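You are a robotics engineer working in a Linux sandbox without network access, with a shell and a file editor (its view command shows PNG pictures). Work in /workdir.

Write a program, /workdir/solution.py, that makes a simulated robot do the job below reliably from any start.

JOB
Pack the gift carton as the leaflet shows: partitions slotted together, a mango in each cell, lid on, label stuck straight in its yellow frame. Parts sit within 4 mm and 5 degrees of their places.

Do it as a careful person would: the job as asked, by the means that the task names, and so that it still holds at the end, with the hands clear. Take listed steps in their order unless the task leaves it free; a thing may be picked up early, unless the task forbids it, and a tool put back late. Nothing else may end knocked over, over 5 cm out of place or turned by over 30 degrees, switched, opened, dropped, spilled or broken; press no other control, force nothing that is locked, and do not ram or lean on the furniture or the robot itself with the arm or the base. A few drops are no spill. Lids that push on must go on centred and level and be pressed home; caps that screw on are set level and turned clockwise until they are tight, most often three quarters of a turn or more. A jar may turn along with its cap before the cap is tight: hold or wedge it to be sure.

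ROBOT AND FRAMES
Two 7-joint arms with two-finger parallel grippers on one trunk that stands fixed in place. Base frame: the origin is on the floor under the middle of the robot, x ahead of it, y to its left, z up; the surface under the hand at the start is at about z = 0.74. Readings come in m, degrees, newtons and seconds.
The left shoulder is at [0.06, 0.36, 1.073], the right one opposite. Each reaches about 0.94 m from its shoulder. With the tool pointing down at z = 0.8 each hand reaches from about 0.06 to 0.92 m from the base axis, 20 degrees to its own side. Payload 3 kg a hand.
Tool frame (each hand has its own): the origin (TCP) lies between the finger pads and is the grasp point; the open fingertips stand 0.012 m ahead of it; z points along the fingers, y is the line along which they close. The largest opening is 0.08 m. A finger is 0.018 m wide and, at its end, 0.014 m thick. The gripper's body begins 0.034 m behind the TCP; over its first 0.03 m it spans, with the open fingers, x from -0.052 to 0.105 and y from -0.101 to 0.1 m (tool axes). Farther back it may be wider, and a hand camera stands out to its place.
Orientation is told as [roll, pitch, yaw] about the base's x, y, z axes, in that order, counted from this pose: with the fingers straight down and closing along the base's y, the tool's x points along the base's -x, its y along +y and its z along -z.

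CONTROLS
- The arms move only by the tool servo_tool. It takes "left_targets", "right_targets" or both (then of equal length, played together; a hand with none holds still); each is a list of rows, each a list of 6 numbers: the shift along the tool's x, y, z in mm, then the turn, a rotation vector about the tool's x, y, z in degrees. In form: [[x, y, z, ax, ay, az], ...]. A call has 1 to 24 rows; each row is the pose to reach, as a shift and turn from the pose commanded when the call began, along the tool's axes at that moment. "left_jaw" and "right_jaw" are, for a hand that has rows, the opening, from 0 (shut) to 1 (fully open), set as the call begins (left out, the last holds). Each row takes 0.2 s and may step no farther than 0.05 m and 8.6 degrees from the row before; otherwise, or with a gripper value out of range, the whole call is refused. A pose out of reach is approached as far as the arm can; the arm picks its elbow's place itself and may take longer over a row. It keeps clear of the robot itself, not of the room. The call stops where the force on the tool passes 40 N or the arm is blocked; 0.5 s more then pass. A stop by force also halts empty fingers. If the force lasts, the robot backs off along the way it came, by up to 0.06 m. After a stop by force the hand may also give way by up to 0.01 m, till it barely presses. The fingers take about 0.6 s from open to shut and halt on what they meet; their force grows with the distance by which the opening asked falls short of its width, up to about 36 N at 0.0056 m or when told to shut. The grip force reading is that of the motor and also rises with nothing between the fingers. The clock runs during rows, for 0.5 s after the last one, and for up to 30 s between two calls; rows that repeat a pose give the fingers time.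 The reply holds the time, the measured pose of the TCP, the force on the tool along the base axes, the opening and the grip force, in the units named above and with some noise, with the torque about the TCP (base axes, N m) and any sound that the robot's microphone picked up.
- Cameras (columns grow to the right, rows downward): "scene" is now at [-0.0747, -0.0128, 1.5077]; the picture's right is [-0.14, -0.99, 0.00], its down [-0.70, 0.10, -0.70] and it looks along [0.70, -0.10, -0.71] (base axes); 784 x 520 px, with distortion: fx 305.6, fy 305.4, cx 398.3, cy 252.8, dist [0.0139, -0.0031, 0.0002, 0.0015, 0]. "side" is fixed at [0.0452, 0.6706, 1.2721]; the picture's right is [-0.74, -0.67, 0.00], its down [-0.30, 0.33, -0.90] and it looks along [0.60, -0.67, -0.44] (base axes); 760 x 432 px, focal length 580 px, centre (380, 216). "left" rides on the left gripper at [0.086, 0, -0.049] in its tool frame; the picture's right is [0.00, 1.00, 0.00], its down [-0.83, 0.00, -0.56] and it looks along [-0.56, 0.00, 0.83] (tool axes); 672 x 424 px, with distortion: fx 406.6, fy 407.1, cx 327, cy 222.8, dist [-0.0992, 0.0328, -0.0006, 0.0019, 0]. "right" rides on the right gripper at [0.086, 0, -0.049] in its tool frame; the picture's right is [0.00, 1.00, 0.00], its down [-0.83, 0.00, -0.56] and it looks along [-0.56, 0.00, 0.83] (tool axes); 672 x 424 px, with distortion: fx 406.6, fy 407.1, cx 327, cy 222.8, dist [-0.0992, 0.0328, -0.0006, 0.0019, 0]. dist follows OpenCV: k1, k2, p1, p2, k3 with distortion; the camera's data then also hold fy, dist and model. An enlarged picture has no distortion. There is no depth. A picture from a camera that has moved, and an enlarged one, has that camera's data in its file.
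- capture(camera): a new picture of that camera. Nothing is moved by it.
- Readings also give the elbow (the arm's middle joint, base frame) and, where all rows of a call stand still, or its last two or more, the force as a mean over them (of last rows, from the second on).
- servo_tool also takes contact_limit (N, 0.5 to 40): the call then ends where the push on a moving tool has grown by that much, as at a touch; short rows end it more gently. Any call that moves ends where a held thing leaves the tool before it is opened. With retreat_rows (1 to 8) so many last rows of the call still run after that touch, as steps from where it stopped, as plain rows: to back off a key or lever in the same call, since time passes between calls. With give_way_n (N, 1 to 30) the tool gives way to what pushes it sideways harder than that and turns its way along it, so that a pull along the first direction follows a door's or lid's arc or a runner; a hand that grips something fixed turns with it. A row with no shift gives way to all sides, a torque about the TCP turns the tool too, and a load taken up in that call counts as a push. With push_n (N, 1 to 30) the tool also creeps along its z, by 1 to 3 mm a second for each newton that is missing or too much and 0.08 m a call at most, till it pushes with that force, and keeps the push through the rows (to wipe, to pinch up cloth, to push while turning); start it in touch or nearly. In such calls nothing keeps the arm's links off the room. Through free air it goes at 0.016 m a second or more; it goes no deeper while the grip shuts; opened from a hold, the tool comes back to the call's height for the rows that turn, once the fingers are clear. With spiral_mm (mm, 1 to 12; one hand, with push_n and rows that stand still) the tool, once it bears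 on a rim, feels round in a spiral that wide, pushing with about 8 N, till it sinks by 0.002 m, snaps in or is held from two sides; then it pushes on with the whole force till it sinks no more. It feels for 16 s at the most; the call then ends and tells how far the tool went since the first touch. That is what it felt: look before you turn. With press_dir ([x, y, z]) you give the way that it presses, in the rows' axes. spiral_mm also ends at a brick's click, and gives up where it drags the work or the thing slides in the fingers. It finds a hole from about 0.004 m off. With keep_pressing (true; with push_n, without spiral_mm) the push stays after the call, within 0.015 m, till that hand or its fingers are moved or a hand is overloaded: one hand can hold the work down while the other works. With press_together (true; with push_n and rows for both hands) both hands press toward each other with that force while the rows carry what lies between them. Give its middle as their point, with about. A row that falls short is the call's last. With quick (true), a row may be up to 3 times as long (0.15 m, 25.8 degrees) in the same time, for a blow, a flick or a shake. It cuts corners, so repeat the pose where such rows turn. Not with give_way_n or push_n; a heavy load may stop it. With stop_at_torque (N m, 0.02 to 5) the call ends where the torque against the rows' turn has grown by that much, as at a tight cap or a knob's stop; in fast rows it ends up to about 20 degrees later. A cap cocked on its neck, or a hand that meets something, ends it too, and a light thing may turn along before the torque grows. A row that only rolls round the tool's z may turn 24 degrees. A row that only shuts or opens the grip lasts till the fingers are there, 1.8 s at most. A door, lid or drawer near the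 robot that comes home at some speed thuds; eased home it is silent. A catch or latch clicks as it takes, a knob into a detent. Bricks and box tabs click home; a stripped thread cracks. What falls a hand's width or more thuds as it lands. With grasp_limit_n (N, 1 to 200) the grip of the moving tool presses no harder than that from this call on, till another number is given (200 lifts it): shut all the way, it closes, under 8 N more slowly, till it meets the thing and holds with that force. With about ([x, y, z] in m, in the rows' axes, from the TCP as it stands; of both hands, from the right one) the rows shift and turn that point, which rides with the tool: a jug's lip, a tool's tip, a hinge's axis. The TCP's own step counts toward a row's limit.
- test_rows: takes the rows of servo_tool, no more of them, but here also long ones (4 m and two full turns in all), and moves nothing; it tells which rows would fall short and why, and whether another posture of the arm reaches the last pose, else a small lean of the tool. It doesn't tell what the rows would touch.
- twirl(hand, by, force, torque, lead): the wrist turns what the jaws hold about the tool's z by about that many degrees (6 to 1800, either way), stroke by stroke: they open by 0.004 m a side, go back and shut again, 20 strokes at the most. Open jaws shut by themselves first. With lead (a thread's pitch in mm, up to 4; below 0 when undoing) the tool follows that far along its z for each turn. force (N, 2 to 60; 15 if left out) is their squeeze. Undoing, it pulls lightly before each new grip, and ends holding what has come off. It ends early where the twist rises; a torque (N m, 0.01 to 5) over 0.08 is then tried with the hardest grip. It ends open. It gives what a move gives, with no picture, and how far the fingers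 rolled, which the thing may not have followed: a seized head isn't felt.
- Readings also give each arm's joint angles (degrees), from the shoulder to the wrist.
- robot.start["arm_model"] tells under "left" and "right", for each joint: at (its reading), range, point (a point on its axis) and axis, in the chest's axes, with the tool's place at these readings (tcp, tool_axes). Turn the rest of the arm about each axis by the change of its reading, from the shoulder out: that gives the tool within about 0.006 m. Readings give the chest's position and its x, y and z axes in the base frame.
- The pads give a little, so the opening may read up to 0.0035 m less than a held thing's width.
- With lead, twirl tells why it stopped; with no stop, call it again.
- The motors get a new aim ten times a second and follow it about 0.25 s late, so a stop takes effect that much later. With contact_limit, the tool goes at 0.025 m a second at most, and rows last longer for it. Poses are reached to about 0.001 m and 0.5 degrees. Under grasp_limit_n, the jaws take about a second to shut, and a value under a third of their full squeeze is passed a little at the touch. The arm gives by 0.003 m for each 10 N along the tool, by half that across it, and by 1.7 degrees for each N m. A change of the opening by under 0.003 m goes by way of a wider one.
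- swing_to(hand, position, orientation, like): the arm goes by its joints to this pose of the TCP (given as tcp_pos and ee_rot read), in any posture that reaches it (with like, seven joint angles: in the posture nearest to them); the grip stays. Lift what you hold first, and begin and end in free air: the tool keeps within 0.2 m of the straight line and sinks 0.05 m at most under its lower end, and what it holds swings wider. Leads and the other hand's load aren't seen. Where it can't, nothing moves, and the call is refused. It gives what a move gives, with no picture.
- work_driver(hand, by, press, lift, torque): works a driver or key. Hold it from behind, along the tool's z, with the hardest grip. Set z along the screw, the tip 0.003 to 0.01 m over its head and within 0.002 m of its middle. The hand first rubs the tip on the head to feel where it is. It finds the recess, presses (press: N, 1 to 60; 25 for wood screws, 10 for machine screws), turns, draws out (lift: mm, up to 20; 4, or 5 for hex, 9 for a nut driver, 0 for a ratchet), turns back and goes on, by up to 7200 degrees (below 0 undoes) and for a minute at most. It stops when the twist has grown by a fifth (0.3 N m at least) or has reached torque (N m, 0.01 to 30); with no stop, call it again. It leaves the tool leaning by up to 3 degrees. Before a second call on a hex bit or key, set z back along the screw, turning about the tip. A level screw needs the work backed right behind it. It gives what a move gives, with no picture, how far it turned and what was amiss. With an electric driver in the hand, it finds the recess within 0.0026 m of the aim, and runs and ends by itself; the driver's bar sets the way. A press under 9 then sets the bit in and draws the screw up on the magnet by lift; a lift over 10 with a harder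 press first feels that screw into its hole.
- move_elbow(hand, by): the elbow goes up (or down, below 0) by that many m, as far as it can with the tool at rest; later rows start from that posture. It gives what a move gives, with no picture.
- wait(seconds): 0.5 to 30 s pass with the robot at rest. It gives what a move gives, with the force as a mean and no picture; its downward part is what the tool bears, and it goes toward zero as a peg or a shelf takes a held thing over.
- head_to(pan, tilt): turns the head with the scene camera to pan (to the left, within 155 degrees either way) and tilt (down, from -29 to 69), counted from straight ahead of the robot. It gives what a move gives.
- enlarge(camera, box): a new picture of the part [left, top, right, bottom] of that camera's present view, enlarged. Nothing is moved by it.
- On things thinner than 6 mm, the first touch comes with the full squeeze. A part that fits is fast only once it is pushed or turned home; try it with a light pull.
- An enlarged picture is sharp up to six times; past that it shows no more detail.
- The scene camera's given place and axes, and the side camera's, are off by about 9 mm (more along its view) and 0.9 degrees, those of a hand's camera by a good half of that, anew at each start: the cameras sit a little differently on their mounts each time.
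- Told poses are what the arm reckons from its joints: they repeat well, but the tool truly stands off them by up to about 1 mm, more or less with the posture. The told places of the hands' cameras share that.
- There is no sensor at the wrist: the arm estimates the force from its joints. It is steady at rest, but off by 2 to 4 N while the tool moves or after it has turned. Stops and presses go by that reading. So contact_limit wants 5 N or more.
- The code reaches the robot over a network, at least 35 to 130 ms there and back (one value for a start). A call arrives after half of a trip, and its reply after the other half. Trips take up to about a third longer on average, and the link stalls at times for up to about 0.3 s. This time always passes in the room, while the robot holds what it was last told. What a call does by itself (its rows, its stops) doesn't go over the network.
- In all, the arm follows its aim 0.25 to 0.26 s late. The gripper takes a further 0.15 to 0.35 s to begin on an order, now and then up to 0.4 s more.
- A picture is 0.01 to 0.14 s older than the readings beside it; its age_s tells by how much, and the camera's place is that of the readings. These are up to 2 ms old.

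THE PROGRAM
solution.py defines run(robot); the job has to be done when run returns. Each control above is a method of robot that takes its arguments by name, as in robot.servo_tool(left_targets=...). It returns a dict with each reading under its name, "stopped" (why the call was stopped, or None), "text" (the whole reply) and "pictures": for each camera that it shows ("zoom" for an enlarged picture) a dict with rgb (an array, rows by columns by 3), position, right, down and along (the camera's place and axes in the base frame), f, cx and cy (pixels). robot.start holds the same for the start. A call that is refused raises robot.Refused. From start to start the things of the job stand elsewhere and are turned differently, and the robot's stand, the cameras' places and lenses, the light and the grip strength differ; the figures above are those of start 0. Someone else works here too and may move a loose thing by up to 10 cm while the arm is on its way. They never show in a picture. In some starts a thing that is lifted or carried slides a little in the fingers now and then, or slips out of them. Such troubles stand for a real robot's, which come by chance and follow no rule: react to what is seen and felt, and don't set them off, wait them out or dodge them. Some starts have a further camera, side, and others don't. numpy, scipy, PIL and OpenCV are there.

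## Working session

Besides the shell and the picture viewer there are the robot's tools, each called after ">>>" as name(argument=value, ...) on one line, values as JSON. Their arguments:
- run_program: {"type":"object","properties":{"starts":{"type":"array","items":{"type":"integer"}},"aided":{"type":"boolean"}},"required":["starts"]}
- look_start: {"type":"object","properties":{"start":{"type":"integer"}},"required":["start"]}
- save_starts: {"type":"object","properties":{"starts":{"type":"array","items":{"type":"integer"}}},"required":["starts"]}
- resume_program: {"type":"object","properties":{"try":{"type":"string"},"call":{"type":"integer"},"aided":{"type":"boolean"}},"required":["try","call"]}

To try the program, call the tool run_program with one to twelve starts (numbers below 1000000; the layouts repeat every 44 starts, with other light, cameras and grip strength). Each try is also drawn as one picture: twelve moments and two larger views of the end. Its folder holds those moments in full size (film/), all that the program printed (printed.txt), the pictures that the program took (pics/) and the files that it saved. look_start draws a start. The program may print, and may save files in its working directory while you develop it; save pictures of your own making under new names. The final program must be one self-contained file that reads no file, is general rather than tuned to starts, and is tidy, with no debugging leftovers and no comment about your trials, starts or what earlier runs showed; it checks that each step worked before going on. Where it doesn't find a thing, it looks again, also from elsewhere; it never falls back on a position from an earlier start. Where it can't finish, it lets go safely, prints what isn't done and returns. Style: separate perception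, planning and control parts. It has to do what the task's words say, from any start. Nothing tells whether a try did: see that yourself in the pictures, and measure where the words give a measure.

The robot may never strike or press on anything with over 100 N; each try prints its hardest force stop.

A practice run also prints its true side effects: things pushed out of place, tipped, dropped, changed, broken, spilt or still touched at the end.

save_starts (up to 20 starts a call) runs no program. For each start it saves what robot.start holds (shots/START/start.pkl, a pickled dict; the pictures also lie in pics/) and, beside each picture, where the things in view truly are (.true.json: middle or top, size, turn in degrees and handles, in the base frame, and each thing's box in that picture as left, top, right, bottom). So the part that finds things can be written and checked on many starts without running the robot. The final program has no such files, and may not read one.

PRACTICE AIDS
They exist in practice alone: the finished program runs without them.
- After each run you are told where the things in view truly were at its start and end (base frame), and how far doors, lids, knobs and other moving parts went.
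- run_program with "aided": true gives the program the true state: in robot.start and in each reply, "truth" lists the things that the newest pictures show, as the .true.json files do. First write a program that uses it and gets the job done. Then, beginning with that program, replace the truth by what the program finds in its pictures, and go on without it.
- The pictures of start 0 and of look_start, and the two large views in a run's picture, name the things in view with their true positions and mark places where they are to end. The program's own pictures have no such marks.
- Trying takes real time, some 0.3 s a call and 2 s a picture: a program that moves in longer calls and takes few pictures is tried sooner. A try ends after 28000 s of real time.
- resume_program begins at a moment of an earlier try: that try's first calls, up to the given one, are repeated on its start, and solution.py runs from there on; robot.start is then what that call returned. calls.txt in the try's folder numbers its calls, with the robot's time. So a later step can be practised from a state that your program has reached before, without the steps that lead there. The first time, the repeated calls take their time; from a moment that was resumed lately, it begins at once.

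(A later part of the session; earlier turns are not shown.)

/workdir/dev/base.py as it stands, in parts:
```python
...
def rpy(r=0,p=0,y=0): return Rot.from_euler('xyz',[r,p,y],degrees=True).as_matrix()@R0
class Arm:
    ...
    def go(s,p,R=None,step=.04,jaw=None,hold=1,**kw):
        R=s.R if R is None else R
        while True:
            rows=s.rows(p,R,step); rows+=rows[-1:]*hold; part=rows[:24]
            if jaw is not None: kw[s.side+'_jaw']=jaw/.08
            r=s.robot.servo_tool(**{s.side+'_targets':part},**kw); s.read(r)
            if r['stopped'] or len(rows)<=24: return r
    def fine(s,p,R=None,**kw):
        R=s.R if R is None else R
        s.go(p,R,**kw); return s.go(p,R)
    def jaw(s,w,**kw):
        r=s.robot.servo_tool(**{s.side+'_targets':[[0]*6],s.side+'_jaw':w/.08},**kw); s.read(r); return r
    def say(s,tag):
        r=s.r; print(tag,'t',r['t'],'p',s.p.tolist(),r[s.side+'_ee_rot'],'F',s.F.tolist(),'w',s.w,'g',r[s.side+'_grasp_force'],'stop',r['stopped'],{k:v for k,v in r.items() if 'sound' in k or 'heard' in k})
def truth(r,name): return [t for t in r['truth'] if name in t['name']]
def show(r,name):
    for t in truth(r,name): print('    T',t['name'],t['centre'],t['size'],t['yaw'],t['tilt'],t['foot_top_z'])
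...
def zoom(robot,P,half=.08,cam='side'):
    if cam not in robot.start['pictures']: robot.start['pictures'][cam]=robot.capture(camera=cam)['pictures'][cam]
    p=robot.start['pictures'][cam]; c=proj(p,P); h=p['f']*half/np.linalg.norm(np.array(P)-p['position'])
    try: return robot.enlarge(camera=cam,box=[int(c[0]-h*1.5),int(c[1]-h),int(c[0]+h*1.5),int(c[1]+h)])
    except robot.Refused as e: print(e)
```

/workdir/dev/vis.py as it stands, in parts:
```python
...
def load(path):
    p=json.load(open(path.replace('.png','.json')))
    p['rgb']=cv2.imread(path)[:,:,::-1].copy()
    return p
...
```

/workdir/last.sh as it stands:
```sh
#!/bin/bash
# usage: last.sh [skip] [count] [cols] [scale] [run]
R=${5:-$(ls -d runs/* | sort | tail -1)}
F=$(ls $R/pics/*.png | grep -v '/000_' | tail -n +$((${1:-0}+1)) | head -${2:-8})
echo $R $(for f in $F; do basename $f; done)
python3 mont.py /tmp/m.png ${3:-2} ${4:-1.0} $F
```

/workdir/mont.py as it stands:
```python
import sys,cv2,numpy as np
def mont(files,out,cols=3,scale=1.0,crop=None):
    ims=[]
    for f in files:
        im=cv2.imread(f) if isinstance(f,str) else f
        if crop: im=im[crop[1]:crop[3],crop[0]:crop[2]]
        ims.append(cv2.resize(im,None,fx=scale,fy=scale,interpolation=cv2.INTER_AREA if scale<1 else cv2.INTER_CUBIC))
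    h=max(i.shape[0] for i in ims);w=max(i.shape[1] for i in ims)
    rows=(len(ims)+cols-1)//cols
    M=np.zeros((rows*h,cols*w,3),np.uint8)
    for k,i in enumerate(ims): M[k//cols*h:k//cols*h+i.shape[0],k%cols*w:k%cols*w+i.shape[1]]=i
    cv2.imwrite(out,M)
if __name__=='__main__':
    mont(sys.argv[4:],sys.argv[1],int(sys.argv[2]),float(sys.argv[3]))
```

>>> run_program(starts=[13], aided=true)

```text
start 13: the program ran to its end; ended at 166 s after 98 calls; force stops 3, the hardest at 50 N; side effects: carton mango2 broken; carton mango3 broken; carton mango4 broken; picture: runs/013_start13/film.png
truly, at the start (base frame, m): two-slot partition middle [0.645, 0.105, 0.774], turned 0.0 degrees; one-slot partition middle [0.645, 0.14, 0.774], turned 0.0 degrees; one-slot partition middle [0.645, 0.175, 0.774], turned 0.0 degrees; gift mango middle [0.535, 0.245, 0.773], turned 2.0 degrees; gift mango middle [0.536, 0.344, 0.773], turned 175.0 degrees; gift mango middle [0.65, 0.252, 0.772], turned -4.0 degrees; gift mango middle [0.653, 0.335, 0.773], turned 1.0 degrees; gift mango middle [0.771, 0.255, 0.773], turned -178.0 degrees; gift mango middle [0.77, 0.336, 0.773], turned -4.0 degrees; carton lid middle [0.533, -0.363, 0.774], turned -78.0 degrees; class label middle [0.797, -0.36, 0.808], turned -90.0 degrees; gift carton middle [0.645, -0.06, 0.779], turned -90.0 degrees; gift carton board middle [0.645, -0.06, 0.774], turned -90.0 degrees; gift carton leaflet middle [0.943, -0.087, 0.873], turned -91.0 degrees; folded orange t-shirt middle [0.643, 0.558, 0.769], turned -89.0 degrees; folded orange t-shirt middle [0.637, 0.563, 0.75], turned -91.0 degrees
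truly, at the end (base frame, m): two-slot partition middle [0.646, -0.059, 0.778], turned 0.0 degrees; one-slot partition middle [0.688, -0.059, 0.778], turned -90.0 degrees; one-slot partition middle [0.604, -0.059, 0.778], turned -90.0 degrees; gift mango middle [0.563, 0.0, 0.777], turned -90.0 degrees; gift mango middle [0.646, 0.0, 0.777], turned 90.0 degrees; gift mango middle [0.563, -0.117, 0.776], turned -90.0 degrees; gift mango middle [0.647, -0.115, 0.777], turned -90.0 degrees; gift mango middle [0.72, -0.002, 0.776], turned 88.0 degrees; gift mango middle [0.769, 0.334, 0.773], turned 2.0 degrees; carton lid middle [0.533, -0.363, 0.774], turned -78.0 degrees; class label middle [0.797, -0.36, 0.808], turned -90.0 degrees; gift carton leaflet middle [0.943, -0.087, 0.873], turned -91.0 degrees; gift carton board middle [0.645, -0.06, 0.774], turned -90.0 degrees; gift carton middle [0.646, -0.059, 0.779], turned -90.0 degrees; folded orange t-shirt middle [0.643, 0.558, 0.769], turned -89.0 degrees; folded orange t-shirt middle [0.637, 0.563, 0.75], turned -91.0 degrees
[[0.646, -0.06, 0.778], [0.244, 0.003, 0.052], 0.0, 0, [0.752, 0.804]]
[[0.688, -0.059, 0.778], [0.229, 0.003, 0.052], -90.0, 0, [0.752, 0.804]]
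[[0.604, -0.059, 0.778], [0.229, 0.003, 0.052], -90.0, 0, [0.752, 0.804]]
w 0.0525
[ 0.5618 -0.0023  0.8234] 0.0489 [[0.563, -0.001, 0.815], [0.098, 0.055, 0.052], -90.0, 15, [0.782, 0.848]]
    [[0.563, 0.0, 0.777], [0.098, 0.055, 0.052], -90.0, 16, [0.743, 0.81]]
w 0.0514
[ 0.6451 -0.0017  0.8171] 0.0487 [[0.646, -0.001, 0.806], [0.098, 0.055, 0.052], 90.0, 15, [0.773, 0.84]]
    [[0.646, 0.0, 0.777], [0.098, 0.055, 0.052], 90.0, 16, [0.743, 0.81]]
w 0.0489
[ 0.5621 -0.1174  0.8233] 0.0437 [[0.563, -0.117, 0.815], [0.098, 0.055, 0.052], -90.0, 7, [0.783, 0.846]]
    [[0.563, -0.117, 0.776], [0.098, 0.055, 0.052], -90.0, 7, [0.745, 0.808]]
w 0.0512
[ 0.6457 -0.1171  0.8174] 0.0479 [[0.647, -0.115, 0.807], [0.098, 0.055, 0.052], -90.0, 16, [0.773, 0.84]]
    [[0.647, -0.115, 0.777], [0.098, 0.055, 0.052], -90.0, 16, [0.743, 0.81]]
w 0.0512
[ 0.7275 -0.0019  0.8235] 0.0481 [[0.728, 0.0, 0.812], [0.098, 0.055, 0.052], 87.0, 17, [0.778, 0.846]]
    [[0.72, -0.002, 0.776], [0.098, 0.055, 0.052], 88.0, 7, [0.744, 0.808]]
lid t 149.0 p [0.5342, -0.3627, 0.8133] [0.0, 0.1, 12.3] F [0.6, -1.6, 2.2] w 0.0275 g 0.1 stop stopped in row 1 (right hand): the force on the tool passed its limit at 40 N (the readings are from after the stop); the commanded pose is now the measured one {}
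    T carton lid [0.533, -0.363, 0.774] [0.246, 0.261, 0.053] -78.0 0 [0.748, 0.801]
    T carton lid [0.533, -0.363, 0.774] [0.246, 0.261, 0.053] -78.0 0 [0.748, 0.801]
    T gift carton [0.646, -0.059, 0.779] [0.237, 0.252, 0.062] -90.0 0 [0.748, 0.81]
    T gift carton board [0.645, -0.06, 0.774] [0.9, 0.36, 0.068] -90.0 0 [0.74, 0.808]
    T gift carton leaflet [0.943, -0.087, 0.873] [0.42, 0.193, 0.265] -91.0 0 [0.74, 1.005]
in t 157.4 p [0.6446, -0.06, 0.8263] [-0.1, 0.0, 0.2] F [-0.1, 0.4, 1.5] w 0.0275 g 0.0 stop None {}
    T carton lid [0.533, -0.363, 0.774] [0.246, 0.261, 0.053] -78.0 0 [0.748, 0.801]
    T carton lid [0.533, -0.363, 0.774] [0.246, 0.261, 0.053] -78.0 0 [0.748, 0.801]
at t 165.6 p [0.7971, -0.3373, 0.8115] [-35.2, 0.0, -0.2] F [2.6, -1.3, -2.2] w 0.0397 g 0.1 stop None {}
```

```bash
cd /workdir; cut -c1-190 $(ls -d runs/* | sort | tail -1)/printed.txt | head -10; tail -1 $(ls -d runs/* | sort | tail -1)/calls.txt; ./last.sh 0 15 3 0.7
```

```text
[[0.646, -0.06, 0.778], [0.244, 0.003, 0.052], 0.0, 0, [0.752, 0.804]]
[[0.688, -0.059, 0.778], [0.229, 0.003, 0.052], -90.0, 0, [0.752, 0.804]]
[[0.604, -0.059, 0.778], [0.229, 0.003, 0.052], -90.0, 0, [0.752, 0.804]]
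w 0.0525
[ 0.5618 -0.0023  0.8234] 0.0489 [[0.563, -0.001, 0.815], [0.098, 0.055, 0.052], -90.0, 15, [0.782, 0.848]]
    [[0.563, 0.0, 0.777], [0.098, 0.055, 0.052], -90.0, 16, [0.743, 0.81]]
w 0.0514
[ 0.6451 -0.0017  0.8171] 0.0487 [[0.646, -0.001, 0.806], [0.098, 0.055, 0.052], 90.0, 15, [0.773, 0.84]]
    [[0.646, 0.0, 0.777], [0.098, 0.055, 0.052], 90.0, 16, [0.743, 0.81]]
w 0.0489
98 165.6 s servo_tool
runs/013_start13 009_left.png 013_left.png 024_left.png 029_left.png 041_left.png 046_left.png 105_right.png 109_right.png 111_right.png
```

View /tmp/m.png

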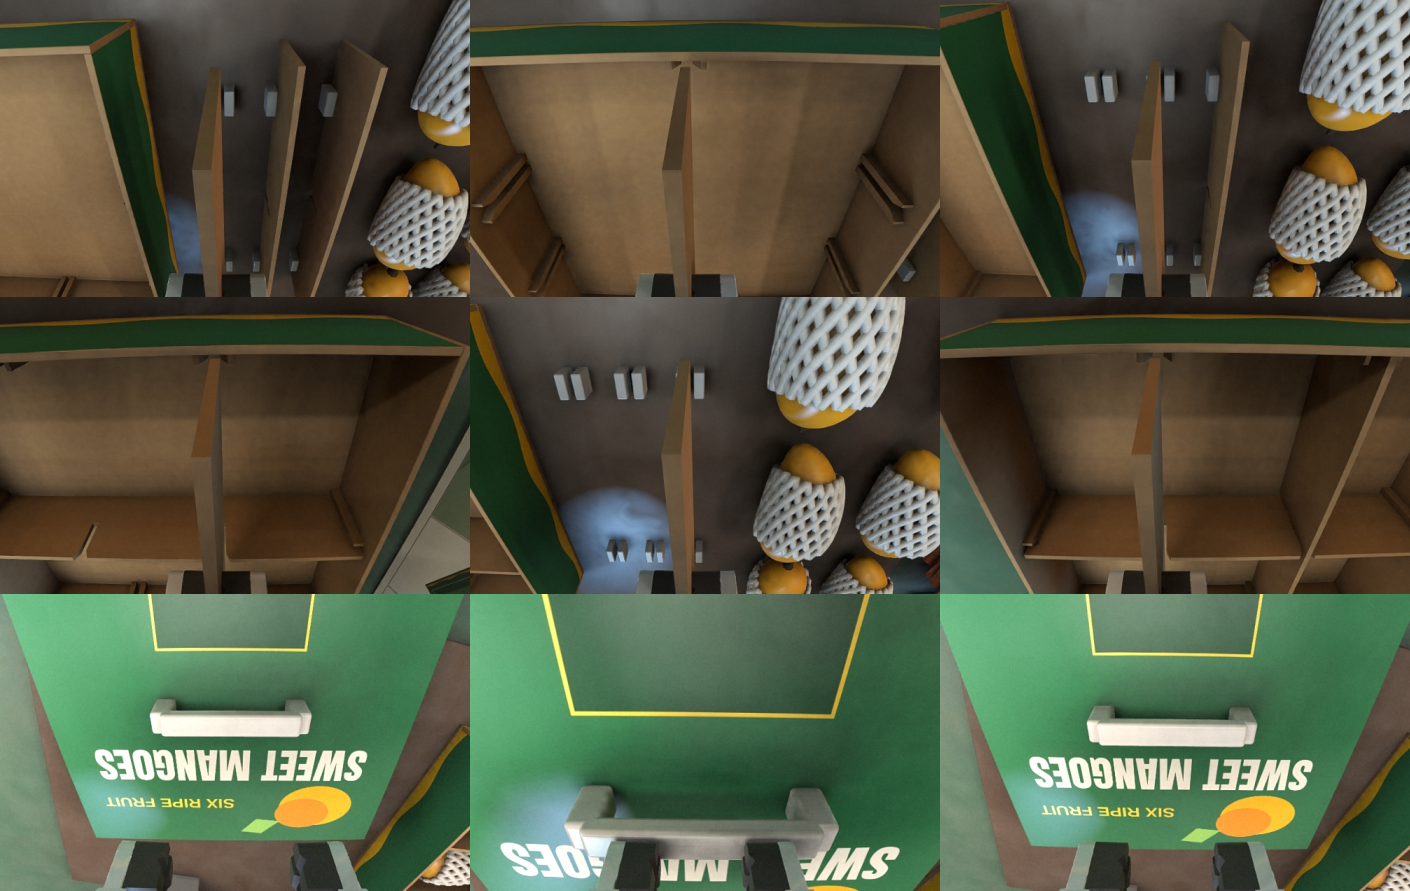

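```bash
cd /workdir; ls; ls runs; cat dev/base.py; cat dev/e1.py; cat dev/vis.py; cat last.sh; cat mont.py
```

```text
dev
last.sh
mont.py
pics
runs
shots
solution.py
start0
003_start0
004_start0
005_start0
006_start0
007_start5
008_start10
008_start13
008_start5
009_start13
010_start13
011_start13
012_start13
013_start13
import math, pickle
import numpy as np, cv2
from scipy.spatial.transform import Rotation as Rot
R0=np.diag([-1.,1.,-1.])
def rpy(r=0,p=0,y=0): return Rot.from_euler('xyz',[r,p,y],degrees=True).as_matrix()@R0
class Arm:
    def __init__(s,robot,side):
        s.robot=robot; s.side=side; s.read(robot.start)
    def read(s,r):
        s.r=r; s.p=np.array(r[s.side+'_tcp_pos']); s.R=rpy(*r[s.side+'_ee_rot'])
        s.F=np.array(r[s.side+'_ft_force']); s.w=r[s.side+'_gripper_width']
    def rows(s,p,R,step=.04,astep=8):
        d=s.R.T@(np.array(p)-s.p); rv=Rot.from_matrix(s.R.T@R).as_rotvec(degrees=True)
        n=max(1,math.ceil(np.linalg.norm(d)/step),math.ceil(np.linalg.norm(rv)/astep))
        return [[*(d*1000*k/n).tolist(),*(rv*k/n).tolist()] for k in range(1,n+1)]
    def go(s,p,R=None,step=.04,jaw=None,hold=1,**kw):
        R=s.R if R is None else R
        while True:
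            rows=s.rows(p,R,step); rows+=rows[-1:]*hold; part=rows[:24]
            if jaw is not None: kw[s.side+'_jaw']=jaw/.08
            r=s.robot.servo_tool(**{s.side+'_targets':part},**kw); s.read(r)
            if r['stopped'] or len(rows)<=24: return r
    def fine(s,p,R=None,**kw):
        R=s.R if R is None else R
        s.go(p,R,**kw); return s.go(p,R)
    def jaw(s,w,**kw):
        r=s.robot.servo_tool(**{s.side+'_targets':[[0]*6],s.side+'_jaw':w/.08},**kw); s.read(r); return r
    def say(s,tag):
        r=s.r; print(tag,'t',r['t'],'p',s.p.tolist(),r[s.side+'_ee_rot'],'F',s.F.tolist(),'w',s.w,'g',r[s.side+'_grasp_force'],'stop',r['stopped'],{k:v for k,v in r.items() if 'sound' in k or 'heard' in k})
def truth(r,name): return [t for t in r['truth'] if name in t['name']]
def show(r,name):
    for t in truth(r,name): print('    T',t['name'],t['centre'],t['size'],t['yaw'],t['tilt'],t['foot_top_z'])
def proj(p,P):
    q=np.array([p['right'],p['down'],p['along']])@(np.array(P)-p['position'])
    return np.array([p['cx'],p['cy']])+p['f']*q[:2]/q[2]
def zoom(robot,P,half=.08,cam='side'):
    if cam not in robot.start['pictures']: robot.start['pictures'][cam]=robot.capture(camera=cam)['pictures'][cam]
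    p=robot.start['pictures'][cam]; c=proj(p,P); h=p['f']*half/np.linalg.norm(np.array(P)-p['position'])
    try: return robot.enlarge(camera=cam,box=[int(c[0]-h*1.5),int(c[1]-h),int(c[0]+h*1.5),int(c[1]+h)])
    except robot.Refused as e: print(e)
Z=np.array([0,0,1.])
def run(robot):
    L=Arm(robot,'left'); A=Arm(robot,'right')
    c=np.array(truth(robot.start,'gift carton')[0]['centre']); c[2]=0
    A.go([.45,-.5,1.05])
    for k,(dy,off,tx,yaw) in enumerate(((.165,.058,0,0),(.2,.048,.0415,-90),(.235,.048,-.0415,-90))):
        g=c+[-off,dy,.792]; R=rpy(0,0,0)
        L.go(g+.05*Z,R,jaw=.018); L.fine(g,R,step=.01)
        r=L.jaw(0)
        r=L.go(g+.08*Z,R,step=.015); robot.capture(camera='left')
        R=rpy(0,0,yaw); q=c+([tx,off,.796] if k else [-off,0,.796])
        L.go(q+.075*Z,R); r=L.fine(q+.061*Z,R); robot.capture(camera='left')
        r=L.go(q-.004*Z,R,step=.005,contact_limit=6)
        r=L.jaw(.015); r=L.go(L.p+.07*Z,R,step=.02); print(list(truth(r,'partition')[k].values())[1:])
    for k,(cx,cy,h) in enumerate(((-.083,.058,.8235),(0,.058,.8175),(-.083,-.058,.8235),(0,-.058,.8175),(.083,.058,.8235))):
        m=truth(robot.start,'mango')[k]; g=np.array(m['centre']); g[2]=(.781,.783,.781,.783,.785)[k]; R=rpy(0,0,(m['yaw']+90)%180-90)
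        L.go(g+.09*Z,R,jaw=.075); L.go(g,R,step=.02); r=L.jaw(0,grasp_limit_n=20); print('w',L.w); 
        L.go(g+.1*Z,R,step=.02); R=rpy(0,0,-90); q=c+[cx,cy,h]
        r=L.go(c+[cx,cy,.86],R); 
        r=L.go(q,R,step=.01);  print(L.p,L.w,list(truth(r,'mango')[k].values())[1:])
        r=L.jaw(L.w+.008); r=L.go(L.p+.08*Z,R,step=.02); print('   ',list(truth(r,'mango')[k].values())[1:])
    L.go([.45,.5,1.05],rpy())
    lid=truth(r,'lid')[0]; R=rpy(0,0,lid['yaw']+90); g=np.array(lid['centre']); g[2]=.795
    A.go(g+.1*Z,R,jaw=.04); robot.capture(camera='right'); A.fine(g,R,step=.02); r=A.jaw(0); A.say('lid'); robot.capture(camera='right')
    r=A.go(g+.09*Z,R,step=.02); show(r,'lid'); robot.capture(camera='right')
    R=rpy(); A.go(c+.885*Z,R); r=A.fine(c+.861*Z,R); show(r,'lid'); show(r,'gift carton')
    r=A.go(c+.826*Z,R,step=.005,contact_limit=8); A.say('in'); show(r,'lid'); r=A.jaw(.04); r=A.go(c+.95*Z,R); show(r,'lid')
    lab=np.array(truth(r,'label')[0]['centre'])
    o=lab+[0,.010,0]
    R=rpy(-35,0,0); t=R[:,2]; n=-R[:,1]
    def tcp(ey,ez,w): return o+np.array([0,ey,ez])/1000+.006*t+w/2*n
    w=.040
    A.go(tcp(32,100,w),R,jaw=w)
    A.fine(tcp(32,-3,w),R,step=.02); A.say('at')
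import json,cv2,numpy as np,pickle
def load(path):
    p=json.load(open(path.replace('.png','.json')))
    p['rgb']=cv2.imread(path)[:,:,::-1].copy()
    return p
class View:
    def __init__(s,p):
        s.rgb=p['rgb']; s.c=np.array(p['position'],float)
        M=np.array([p['right'],p['down'],p['along']],float); u,_,vt=np.linalg.svd(M); s.M=u@vt
        s.fx=p['f']; s.fy=p.get('fy',p['f']); s.cx=p['cx']; s.cy=p['cy']; s.k=np.array(p.get('dist',[0]*5),float)
    def project(s,P):
        q=(np.asarray(P,float)-s.c)@s.M.T
        x=q[...,0]/q[...,2]; y=q[...,1]/q[...,2]; r=x*x+y*y; k1,k2,p1,p2,k3=s.k
        g=1+k1*r+k2*r*r+k3*r**3
        return np.stack([s.fx*(x*g+2*p1*x*y+p2*(r+2*x*x))+s.cx,s.fy*(y*g+p1*(r+2*y*y)+2*p2*x*y)+s.cy],-1)
    def ray(s,uv):
        uv=np.asarray(uv,float).reshape(-1,1,2)
        K=np.array([[s.fx,0,s.cx],[0,s.fy,s.cy],[0,0,1]])
        n=cv2.undistortPointsIter(uv,K,s.k,None,None,(3,30,1e-9)).reshape(-1,2)
        return np.c_[n,np.ones(len(n))]@s.M
    def onz(s,uv,z):
        d=s.ray(uv); return s.c+d*((z-s.c[2])/d[:,2])[:,None]
    def top(s,c,z,half,res=.0005,yaw=0):
        a=np.arange(half[0],-half[0]-1e-9,-res); b=np.arange(half[1],-half[1]-1e-9,-res)
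        X,Y=np.meshgrid(a,b,indexing='ij'); co,si=np.cos(np.radians(yaw)),np.sin(np.radians(yaw))
        uv=s.project(np.stack([c[0]+co*X-si*Y,c[1]+si*X+co*Y,np.full_like(X,z)],-1)).astype(np.float32)
        return cv2.remap(s.rgb,uv[...,0],uv[...,1],cv2.INTER_CUBIC)
#!/bin/bash
# usage: last.sh [skip] [count] [cols] [scale] [run]
R=${5:-$(ls -d runs/* | sort | tail -1)}
F=$(ls $R/pics/*.png | grep -v '/000_' | tail -n +$((${1:-0}+1)) | head -${2:-8})
echo $R $(for f in $F; do basename $f; done)
python3 mont.py /tmp/m.png ${3:-2} ${4:-1.0} $F
import sys,cv2,numpy as np
def mont(files,out,cols=3,scale=1.0,crop=None):
    ims=[]
    for f in files:
        im=cv2.imread(f) if isinstance(f,str) else f
        if crop: im=im[crop[1]:crop[3],crop[0]:crop[2]]
        ims.append(cv2.resize(im,None,fx=scale,fy=scale,interpolation=cv2.INTER_AREA if scale<1 else cv2.INTER_CUBIC))
    h=max(i.shape[0] for i in ims);w=max(i.shape[1] for i in ims)
    rows=(len(ims)+cols-1)//cols
    M=np.zeros((rows*h,cols*w,3),np.uint8)
    for k,i in enumerate(ims): M[k//cols*h:k//cols*h+i.shape[0],k%cols*w:k%cols*w+i.shape[1]]=i
    cv2.imwrite(out,M)
if __name__=='__main__':
    mont(sys.argv[4:],sys.argv[1],int(sys.argv[2]),float(sys.argv[3]))
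```

View /workdir/start0/pics/000_scene.png

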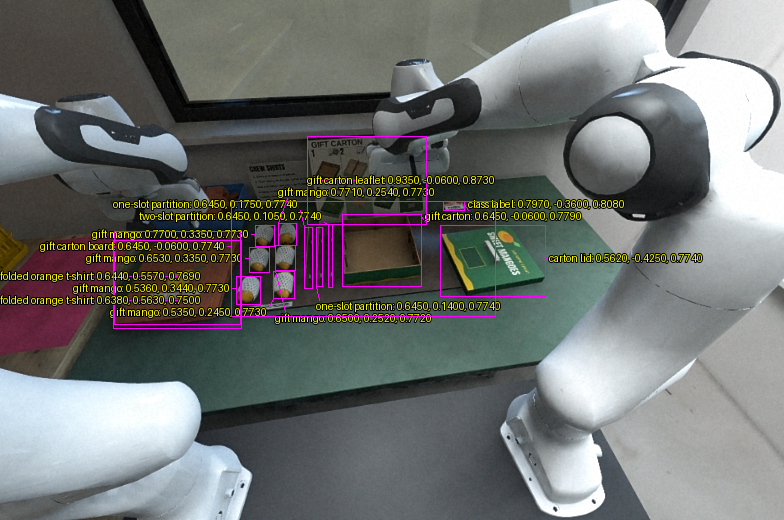

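```bash
cd /workdir; cat > /tmp/l.py <<'E'
import json,pickle
for s in range(40):
    T=json.load(open(f'shots/{s}/pics/000_scene.true.json'))
    T=T if isinstance(T,list) else T.get('things',T)
    g=lambda n:[t for t in T if n in t['name']]
    st=pickle.load(open(f'shots/{s}/start.pkl','rb'))
    c=[t for t in T if t['name']=='gift carton']
    l=g('lid'); 
    print(s,c[0]['centre'][:2] if c else None,c[0]['yaw'] if c else None,'lid',[(x['centre'],x['yaw'],x['tilt']) for x in l],'side' in st['pictures'], st['left_tcp_pos'],st['right_tcp_pos'])
print(T[0]); print(st.keys())
E
python3 /tmp/l.py; tail -30 dev/e1.py | head -0; ls dev; cat runs/013_start13/calls.txt | tail -5
```

```text
0 [0.645, -0.06] -90.0 lid [([0.562, -0.425, 0.774], -175.0, 2)] True [0.5377, 0.4333, 1.036] [0.5956, -0.1431, 1.0555]
1 [0.645, -0.06] -90.0 lid [([0.569, -0.405, 0.774], -30.0, 0)] True [0.4666, 0.2911, 1.097] [0.5431, -0.0987, 1.0682]
2 [0.645, -0.06] -90.0 lid [([0.555, -0.381, 0.774], -34.0, 0)] True [0.5184, 0.4044, 1.0209] [0.5785, -0.0997, 1.1025]
3 [0.645, -0.11] -90.0 lid [([0.507, -0.421, 0.774], 140.0, 0)] True [0.4958, 0.3319, 0.9947] [0.669, -0.1334, 1.0454]
4 [0.645, -0.06] -90.0 lid [([0.622, -0.453, 0.774], 136.0, 0)] True [0.5423, 0.4161, 1.039] [0.6392, -0.1787, 1.1001]
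5 [0.695, -0.11] -90.0 lid [([0.557, -0.424, 0.774], -99.0, 0)] True [0.5909, 0.3416, 1.0174] [0.6462, -0.2453, 1.0862]
6 [0.645, -0.06] -90.0 lid [([0.515, -0.408, 0.774], 43.0, 3)] True [0.5199, 0.4026, 1.0358] [0.6557, -0.1846, 1.0161]
7 [0.695, -0.01] -90.0 lid [([0.565, -0.349, 0.773], 180.0, 2)] True [0.5224, 0.3608, 0.9952] [0.5225, -0.0914, 1.0164]
8 [0.645, -0.06] -90.0 lid [([0.604, -0.381, 0.774], 157.0, 0)] True [0.5202, 0.3665, 1.0613] [0.6567, -0.2112, 1.0704]
9 [0.645, -0.06] -90.0 lid [([0.536, -0.399, 0.774], -112.0, 0)] True [0.463, 0.3396, 1.0641] [0.6751, -0.1542, 1.0435]
10 [0.695, -0.11] -90.0 lid [([0.636, -0.444, 0.774], -100.0, 0)] True [0.5148, 0.2565, 1.0829] [0.5339, -0.1849, 1.0891]
11 [0.645, -0.06] -90.0 lid [([0.551, -0.432, 0.774], -28.0, 3)] True [0.4584, 0.2587, 1.0533] [0.4806, -0.0651, 1.0336]
12 [0.695, -0.01] -90.0 lid [([0.582, -0.379, 0.773], 57.0, 2)] True [0.563, 0.3902, 1.0778] [0.4083, -0.0419, 1.0596]
13 [0.645, -0.06] -90.0 lid [([0.533, -0.363, 0.774], -78.0, 0)] True [0.4315, 0.3287, 1.0651] [0.6444, -0.1573, 0.9958]
14 [0.645, 0.04] -90.0 lid [([0.64, -0.338, 0.774], -3.0, 0)] True [0.5094, 0.4328, 1.0249] [0.4084, -0.0423, 1.0511]
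15 [0.645, -0.16] -90.0 lid [([0.596, -0.505, 0.774], -101.0, 0)] True [0.5493, 0.2676, 1.0091] [0.5452, -0.2028, 1.0835]
16 [0.695, -0.01] -90.0 lid [([0.648, -0.332, 0.774], 111.0, 0)] True [0.5884, 0.352, 1.0668] [0.4065, -0.0567, 1.1033]
17 [0.645, -0.16] -90.0 lid [([0.519, -0.509, 0.773], -119.0, 2)] True [0.5672, 0.2365, 1.0593] [0.5165, -0.2528, 1.0573]
18 [0.695, -0.01] -90.0 lid [([0.681, -0.311, 0.774], 91.0, 0)] True [0.458, 0.3882, 1.0825] [0.409, -0.0349, 1.063]
19 [0.645, -0.01] -90.0 lid [([0.555, -0.313, 0.774], -158.0, 0)] True [0.5031, 0.3994, 1.0418] [0.4086, -0.0392, 1.0712]
20 [0.645, -0.06] -90.0 lid [([0.541, -0.376, 0.774], -179.0, 0)] True [0.538, 0.3221, 1.0937] [0.48, -0.0748, 1.0073]
21 [0.695, -0.06] -90.0 lid [([0.567, -0.373, 0.774], -131.0, 0)] True [0.5032, 0.2615, 1.0829] [0.6578, -0.1444, 0.9972]
22 [0.695, -0.01] -90.0 lid [([0.59, -0.33, 0.774], 135.0, 0)] True [0.5256, 0.4055, 1.0768] [0.4055, -0.0644, 1.0629]
23 [0.695, -0.11] -90.0 lid [([0.611, -0.441, 0.774], 130.0, 0)] True [0.5017, 0.2374, 1.0039] [0.5657, -0.1439, 1.0267]
24 [0.695, 0.04] -90.0 lid [([0.603, -0.346, 0.773], -87.0, 2)] True [0.4289, 0.3873, 1.0798] [0.4821, -0.055, 1.0309]
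25 [0.645, -0.11] -90.0 lid [([0.58, -0.505, 0.774], -17.0, 0)] True [0.5461, 0.2532, 1.0166] [0.5487, -0.1491, 1.0372]
26 [0.695, -0.06] -90.0 lid [([0.568, -0.407, 0.774], -128.0, 2)] True [0.5747, 0.333, 1.0297] [0.6279, -0.1719, 1.0181]
27 [0.645, -0.06] -90.0 lid [([0.6, -0.426, 0.774], 63.0, 0)] True [0.5077, 0.2856, 1.0635] [0.407, -0.0561, 1.0505]
28 [0.645, -0.11] -90.0 lid [([0.574, -0.428, 0.774], 61.0, 0)] True [0.5076, 0.2384, 1.0469] [0.5789, -0.1884, 1.0574]
29 [0.695, 0.04] -90.0 lid [([0.635, -0.283, 0.774], 89.0, 0)] True [0.5087, 0.4525, 1.1035] [0.4793, -0.0755, 1.0175]
30 [0.695, -0.11] -90.0 lid [([0.637, -0.456, 0.774], 10.0, 0)] True [0.5598, 0.3505, 1.0296] [0.6263, -0.1608, 0.9962]
31 [0.645, -0.06] -90.0 lid [([0.587, -0.442, 0.774], 23.0, 0)] True [0.4393, 0.2668, 1.0754] [0.4075, -0.0518, 1.0495]
32 [0.645, -0.06] -90.0 lid [([0.601, -0.436, 0.774], 109.0, 0)] True [0.4775, 0.3332, 1.0844] [0.4793, -0.0745, 1.0453]
33 [0.645, -0.16] -90.0 lid [([0.589, -0.532, 0.774], -96.0, 0)] True [0.574, 0.2207, 1.055] [0.5447, -0.2254, 1.0006]
34 [0.645, -0.06] -90.0 lid [([0.564, -0.446, 0.773], 22.0, 2)] True [0.5, 0.3196, 1.0756] [0.4785, -0.08, 1.0487]
35 [0.645, -0.06] -90.0 lid [([0.544, -0.424, 0.773], 9.0, 2)] True [0.4502, 0.3092, 1.0562] [0.5172, -0.1579, 1.074]
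36 [0.645, 0.04] -90.0 lid [([0.631, -0.346, 0.774], -87.0, 0)] True [0.4591, 0.4139, 1.0619] [0.4081, -0.0442, 1.0611]
37 [0.645, 0.04] -90.0 lid [([0.591, -0.316, 0.774], -177.0, 0)] True [0.4974, 0.3708, 1.0623] [0.6585, -0.0335, 1.075]
38 [0.645, -0.06] -90.0 lid [([0.525, -0.401, 0.774], 111.0, 0)] True [0.5698, 0.3768, 1.0476] [0.5141, -0.1103, 1.0405]
39 [0.695, -0.01] -90.0 lid [([0.617, -0.338, 0.774], 144.0, 0)] True [0.4567, 0.2899, 1.0813] [0.5561, -0.0959, 1.0213]
{'name': 'two-slot partition', 'centre': [0.695, 0.155, 0.774], 'size': [0.244, 0.003, 0.052], 'yaw': 0.0, 'tilt': 0, 'foot_top_z': [0.748, 0.8], 'box': [312, 231, 320, 297]}
dict_keys(['stopped', 'text', 't', 'left_tcp_pos', 'left_ee_rot', 'left_ft_force', 'left_torque', 'left_gripper_width', 'left_grasp_force', 'left_joint angles', 'left_elbow', 'right_tcp_pos', 'right_ee_rot', 'right_ft_force', 'right_torque', 'right_gripper_width', 'right_grasp_force', 'right_joint angles', 'right_elbow', 'chest position', 'chest axes', 'head pan, tilt', 'pictures', 'arm_model'])
base.py
e1.py
vis.py
94 158.5 s servo_tool
95 160.0 s servo_tool
96 162.7 s servo_tool
97 164.7 s servo_tool
98 165.6 s servo_tool
```

```bash
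cd /workdir; cat > dev/e2.py <<'E'
Z=np.array([0,0,1.])
def T(r,name,k=0): 
    t=truth(r,name)
    return list(t[k].values())[1:] if len(t)>k else None
def run(robot):
    L=Arm(robot,'left'); A=Arm(robot,'right')
    c=np.array(truth(robot.start,'gift carton')[0]['centre']); c[2]=0
    A.go([.45,-.5,1.05])
    for k,(dy,off,tx,yaw) in enumerate(((.165,.058,0,0),(.2,.048,.0415,-90),(.235,.048,-.0415,-90))):
        g=c+[-off,dy,.792]; R=rpy(0,0,0)
        L.go(g+.05*Z,R,jaw=.018); L.fine(g,R,step=.01)
        r=L.jaw(0)
        r=L.go(g+.08*Z,R,step=.015)
        R=rpy(0,0,yaw); q=c+([tx,off,.796] if k else [-off,0,.796])
        L.go(q+.075*Z,R); r=L.fine(q+.061*Z,R)
        r=L.go(q-.004*Z,R,step=.005,contact_limit=6)
        r=L.jaw(.015); r=L.go(L.p+.07*Z,R,step=.02); print(T(r,'partition',k))
    for k,(cx,cy,h) in enumerate(((.083,-.058,.8235),(-.083,.058,.8235),(0,.058,.8175),(-.083,-.058,.8235),(0,-.058,.8175),(.083,.058,.8235))):
        m=truth(robot.start,'mango')[k]; g=np.array(m['centre']); g[2]=.781; R=rpy(0,0,(m['yaw']+90)%180-90)
        L.go(g+.09*Z,R,jaw=.075); L.go(g,R,step=.02); r=L.jaw(0,grasp_limit_n=10); print('w',L.w,r['left_grasp_force']); 
        L.go(g+.1*Z,R,step=.02); R=rpy(0,0,-90); q=c+[cx,cy,h]
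        H=L
        if k==0:
            s=c+[-.24,.03,.774]
            L.go(s+.1*Z,R); r=L.go(s,R,step=.01); L.jaw(.075); r=L.go(s+.1*Z,R); L.go([.45,.5,1.05],rpy()); print('relay',T(r,'mango',k))
            H=A; R=rpy(0,0,90); s[2]=.773
            A.go(s+.1*Z,R,jaw=.075); A.go(s,R,step=.02); r=A.jaw(0,grasp_limit_n=10); print('w',A.w,r['right_grasp_force']); A.go(s+.11*Z,R,step=.02)
        r=H.go(c+[cx,cy,.88],R); 
        r=H.go(q,R,step=.01);  print(H.p,H.w,T(r,'mango',k))
        r=H.jaw(H.w+.008); r=H.go(H.p+.08*Z,R,step=.02); print('   ',T(r,'mango',k))
        if k==0: A.go([.45,-.5,1.05],rpy())
    L.go([.45,.5,1.05],rpy())
    lid=truth(r,'lid')[0]; R=rpy(0,0,lid['yaw']+180); g=np.array(lid['centre']); g[2]=.795
    A.go(g+.1*Z,R,jaw=.04); robot.capture(camera='right'); A.fine(g,R,step=.02); r=A.jaw(0,grasp_limit_n=200); A.say('lid'); robot.capture(camera='right')
    r=A.go(g+.09*Z,R,step=.02); show(r,'lid'); robot.capture(camera='right')
    R=rpy(0,0,90); A.go(c+.885*Z,R); r=A.fine(c+.861*Z,R); show(r,'lid'); show(r,'gift carton'); robot.capture(camera='right'); zoom(robot,c+.8*Z,.15)
    r=A.go(c+.826*Z,R,step=.005,contact_limit=8); A.say('in'); show(r,'lid'); r=A.jaw(.04); r=A.go(c+.95*Z,R); show(r,'lid'); zoom(robot,c+.8*Z,.15)
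    A.go([.45,-.5,1.05],rpy())
E
cat dev/base.py dev/e2.py > solution.py
```

```text
(no output)
```

>>> run_program(starts=[13], aided=true)

```text
start 13: the program ran to its end; ended at 207 s after 111 calls; force stops 1, the hardest at 49 N; side effects: none; picture: runs/014_start13/film.png
truly, at the start (base frame, m): two-slot partition middle [0.645, 0.105, 0.774], turned 0.0 degrees; one-slot partition middle [0.645, 0.14, 0.774], turned 0.0 degrees; one-slot partition middle [0.645, 0.175, 0.774], turned 0.0 degrees; gift mango middle [0.535, 0.245, 0.773], turned 2.0 degrees; gift mango middle [0.536, 0.344, 0.773], turned 175.0 degrees; gift mango middle [0.65, 0.252, 0.772], turned -4.0 degrees; gift mango middle [0.653, 0.335, 0.773], turned 1.0 degrees; gift mango middle [0.771, 0.255, 0.773], turned -178.0 degrees; gift mango middle [0.77, 0.336, 0.773], turned -4.0 degrees; carton lid middle [0.533, -0.363, 0.774], turned -78.0 degrees; class label middle [0.797, -0.36, 0.808], turned -90.0 degrees; gift carton middle [0.645, -0.06, 0.779], turned -90.0 degrees; gift carton board middle [0.645, -0.06, 0.774], turned -90.0 degrees; gift carton leaflet middle [0.943, -0.087, 0.873], turned -91.0 degrees; folded orange t-shirt middle [0.643, 0.558, 0.769], turned -89.0 degrees; folded orange t-shirt middle [0.637, 0.563, 0.75], turned -91.0 degrees
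truly, at the end (base frame, m): two-slot partition middle [0.577, -0.174, 0.778], turned 3.0 degrees; one-slot partition middle [0.615, -0.162, 0.807], turned -72.0 degrees; one-slot partition middle [0.647, -0.006, 0.793], turned -75.0 degrees; gift mango middle [0.734, -0.111, 0.772], turned -88.0 degrees; gift mango middle [0.583, 0.003, 0.773], turned 120.0 degrees; gift mango middle [0.718, 0.069, 0.773], turned -13.0 degrees; gift mango middle [0.563, -0.12, 0.777], turned -90.0 degrees; gift mango middle [0.653, -0.109, 0.777], turned 95.0 degrees; gift mango middle [0.717, 0.003, 0.773], turned -60.0 degrees; carton lid middle [0.631, -0.061, 0.852], turned -90.0 degrees; class label middle [0.797, -0.36, 0.808], turned -90.0 degrees; folded orange t-shirt middle [0.643, 0.558, 0.769], turned -89.0 degrees; folded orange t-shirt middle [0.637, 0.563, 0.75], turned -91.0 degrees
[[0.645, -0.06, 0.778], [0.244, 0.003, 0.052], 0.0, 0, [0.752, 0.804]]
[[0.687, -0.057, 0.807], [0.229, 0.003, 0.052], -90.0, 15, [0.752, 0.862]]
[[0.604, -0.06, 0.835], [0.229, 0.003, 0.052], -89.0, 3, [0.803, 0.867]]
w 0.0542 6.9
relay [[0.405, -0.03, 0.765], [0.098, 0.055, 0.052], -90.0, 19, [0.73, 0.8]]
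w 0.0533 7.0
[ 0.7283 -0.1177  0.8233] 0.0529 [[0.728, -0.119, 0.818], [0.098, 0.055, 0.052], -89.0, 21, [0.776, 0.86]]
    [[0.734, -0.111, 0.772], [0.098, 0.055, 0.052], -88.0, 7, [0.741, 0.804]]
w 0.0531 8.8
[ 0.5615 -0.0022  0.8235] 0.0529 [[0.562, -0.001, 0.817], [0.098, 0.055, 0.052], 90.0, 20, [0.774, 0.859]]
    [[0.583, 0.003, 0.773], [0.098, 0.055, 0.052], 120.0, 16, [0.739, 0.806]]
w 0.0519 8.4
[ 0.6443 -0.0013  0.8185] 0.0519 [[0.645, -0.002, 0.807], [0.098, 0.055, 0.052], -90.0, 24, [0.763, 0.85]]
    [[0.719, 0.066, 0.773], [0.098, 0.055, 0.052], -12.0, 164, [0.739, 0.806]]
w 0.0542 7.8
[ 0.5616 -0.1174  0.8233] 0.0529 [[0.563, -0.118, 0.814], [0.098, 0.055, 0.052], -90.0, 19, [0.774, 0.853]]
    [[0.563, -0.121, 0.777], [0.098, 0.055, 0.052], -90.0, 16, [0.743, 0.81]]
w 0.0533 7.7
[ 0.6494 -0.1187  0.8606] 0.0533 [[0.65, -0.118, 0.852], [0.098, 0.055, 0.052], 89.0, 17, [0.817, 0.887]]
    [[0.653, -0.109, 0.777], [0.098, 0.055, 0.052], 95.0, 16, [0.743, 0.81]]
w 0.0538 7.7
[ 0.7278 -0.002   0.8235] 0.0533 [[0.728, 0.002, 0.814], [0.098, 0.055, 0.052], -85.0, 20, [0.773, 0.854]]
    [[0.731, 0.001, 0.776], [0.098, 0.055, 0.052], -70.0, 18, [0.734, 0.818]]
lid t 192.6 p [0.5128, -0.4271, 0.795] [0.0, -0.5, 95.6] F [3.9, -4.7, 1.2] w 0.0134 g 32.2 stop None {}
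    T carton lid [0.513, -0.426, 0.863] [0.246, 0.261, 0.053] -83.0 2 [0.831, 0.894]
    T carton lid [0.642, -0.06, 0.85] [0.246, 0.261, 0.053] -90.0 14 [0.789, 0.91]
    T gift carton board [0.645, -0.06, 0.774] [0.9, 0.36, 0.068] -90.0 0 [0.74, 0.808]
    T gift carton [0.578, -0.174, 0.779] [0.237, 0.252, 0.062] -87.0 0 [0.748, 0.81]
    T gift carton leaflet [0.943, -0.087, 0.873] [0.42, 0.193, 0.265] -91.0 0 [0.74, 1.005]
in t 200.2 p [0.6484, -0.0586, 0.869] [-0.5, -0.9, 89.9] F [-0.1, -1.6, 0.9] w 0.0143 g 32.4 stop stopped in row 3 (right hand): the force on the tool changed by as much as was asked; the commanded pose now lies on the row's line, as far along as the tool got {}
    T carton lid [0.643, -0.06, 0.85] [0.246, 0.261, 0.053] -90.0 14 [0.79, 0.911]
    T carton lid [0.631, -0.061, 0.852] [0.246, 0.261, 0.053] -90.0 13 [0.794, 0.91]
```

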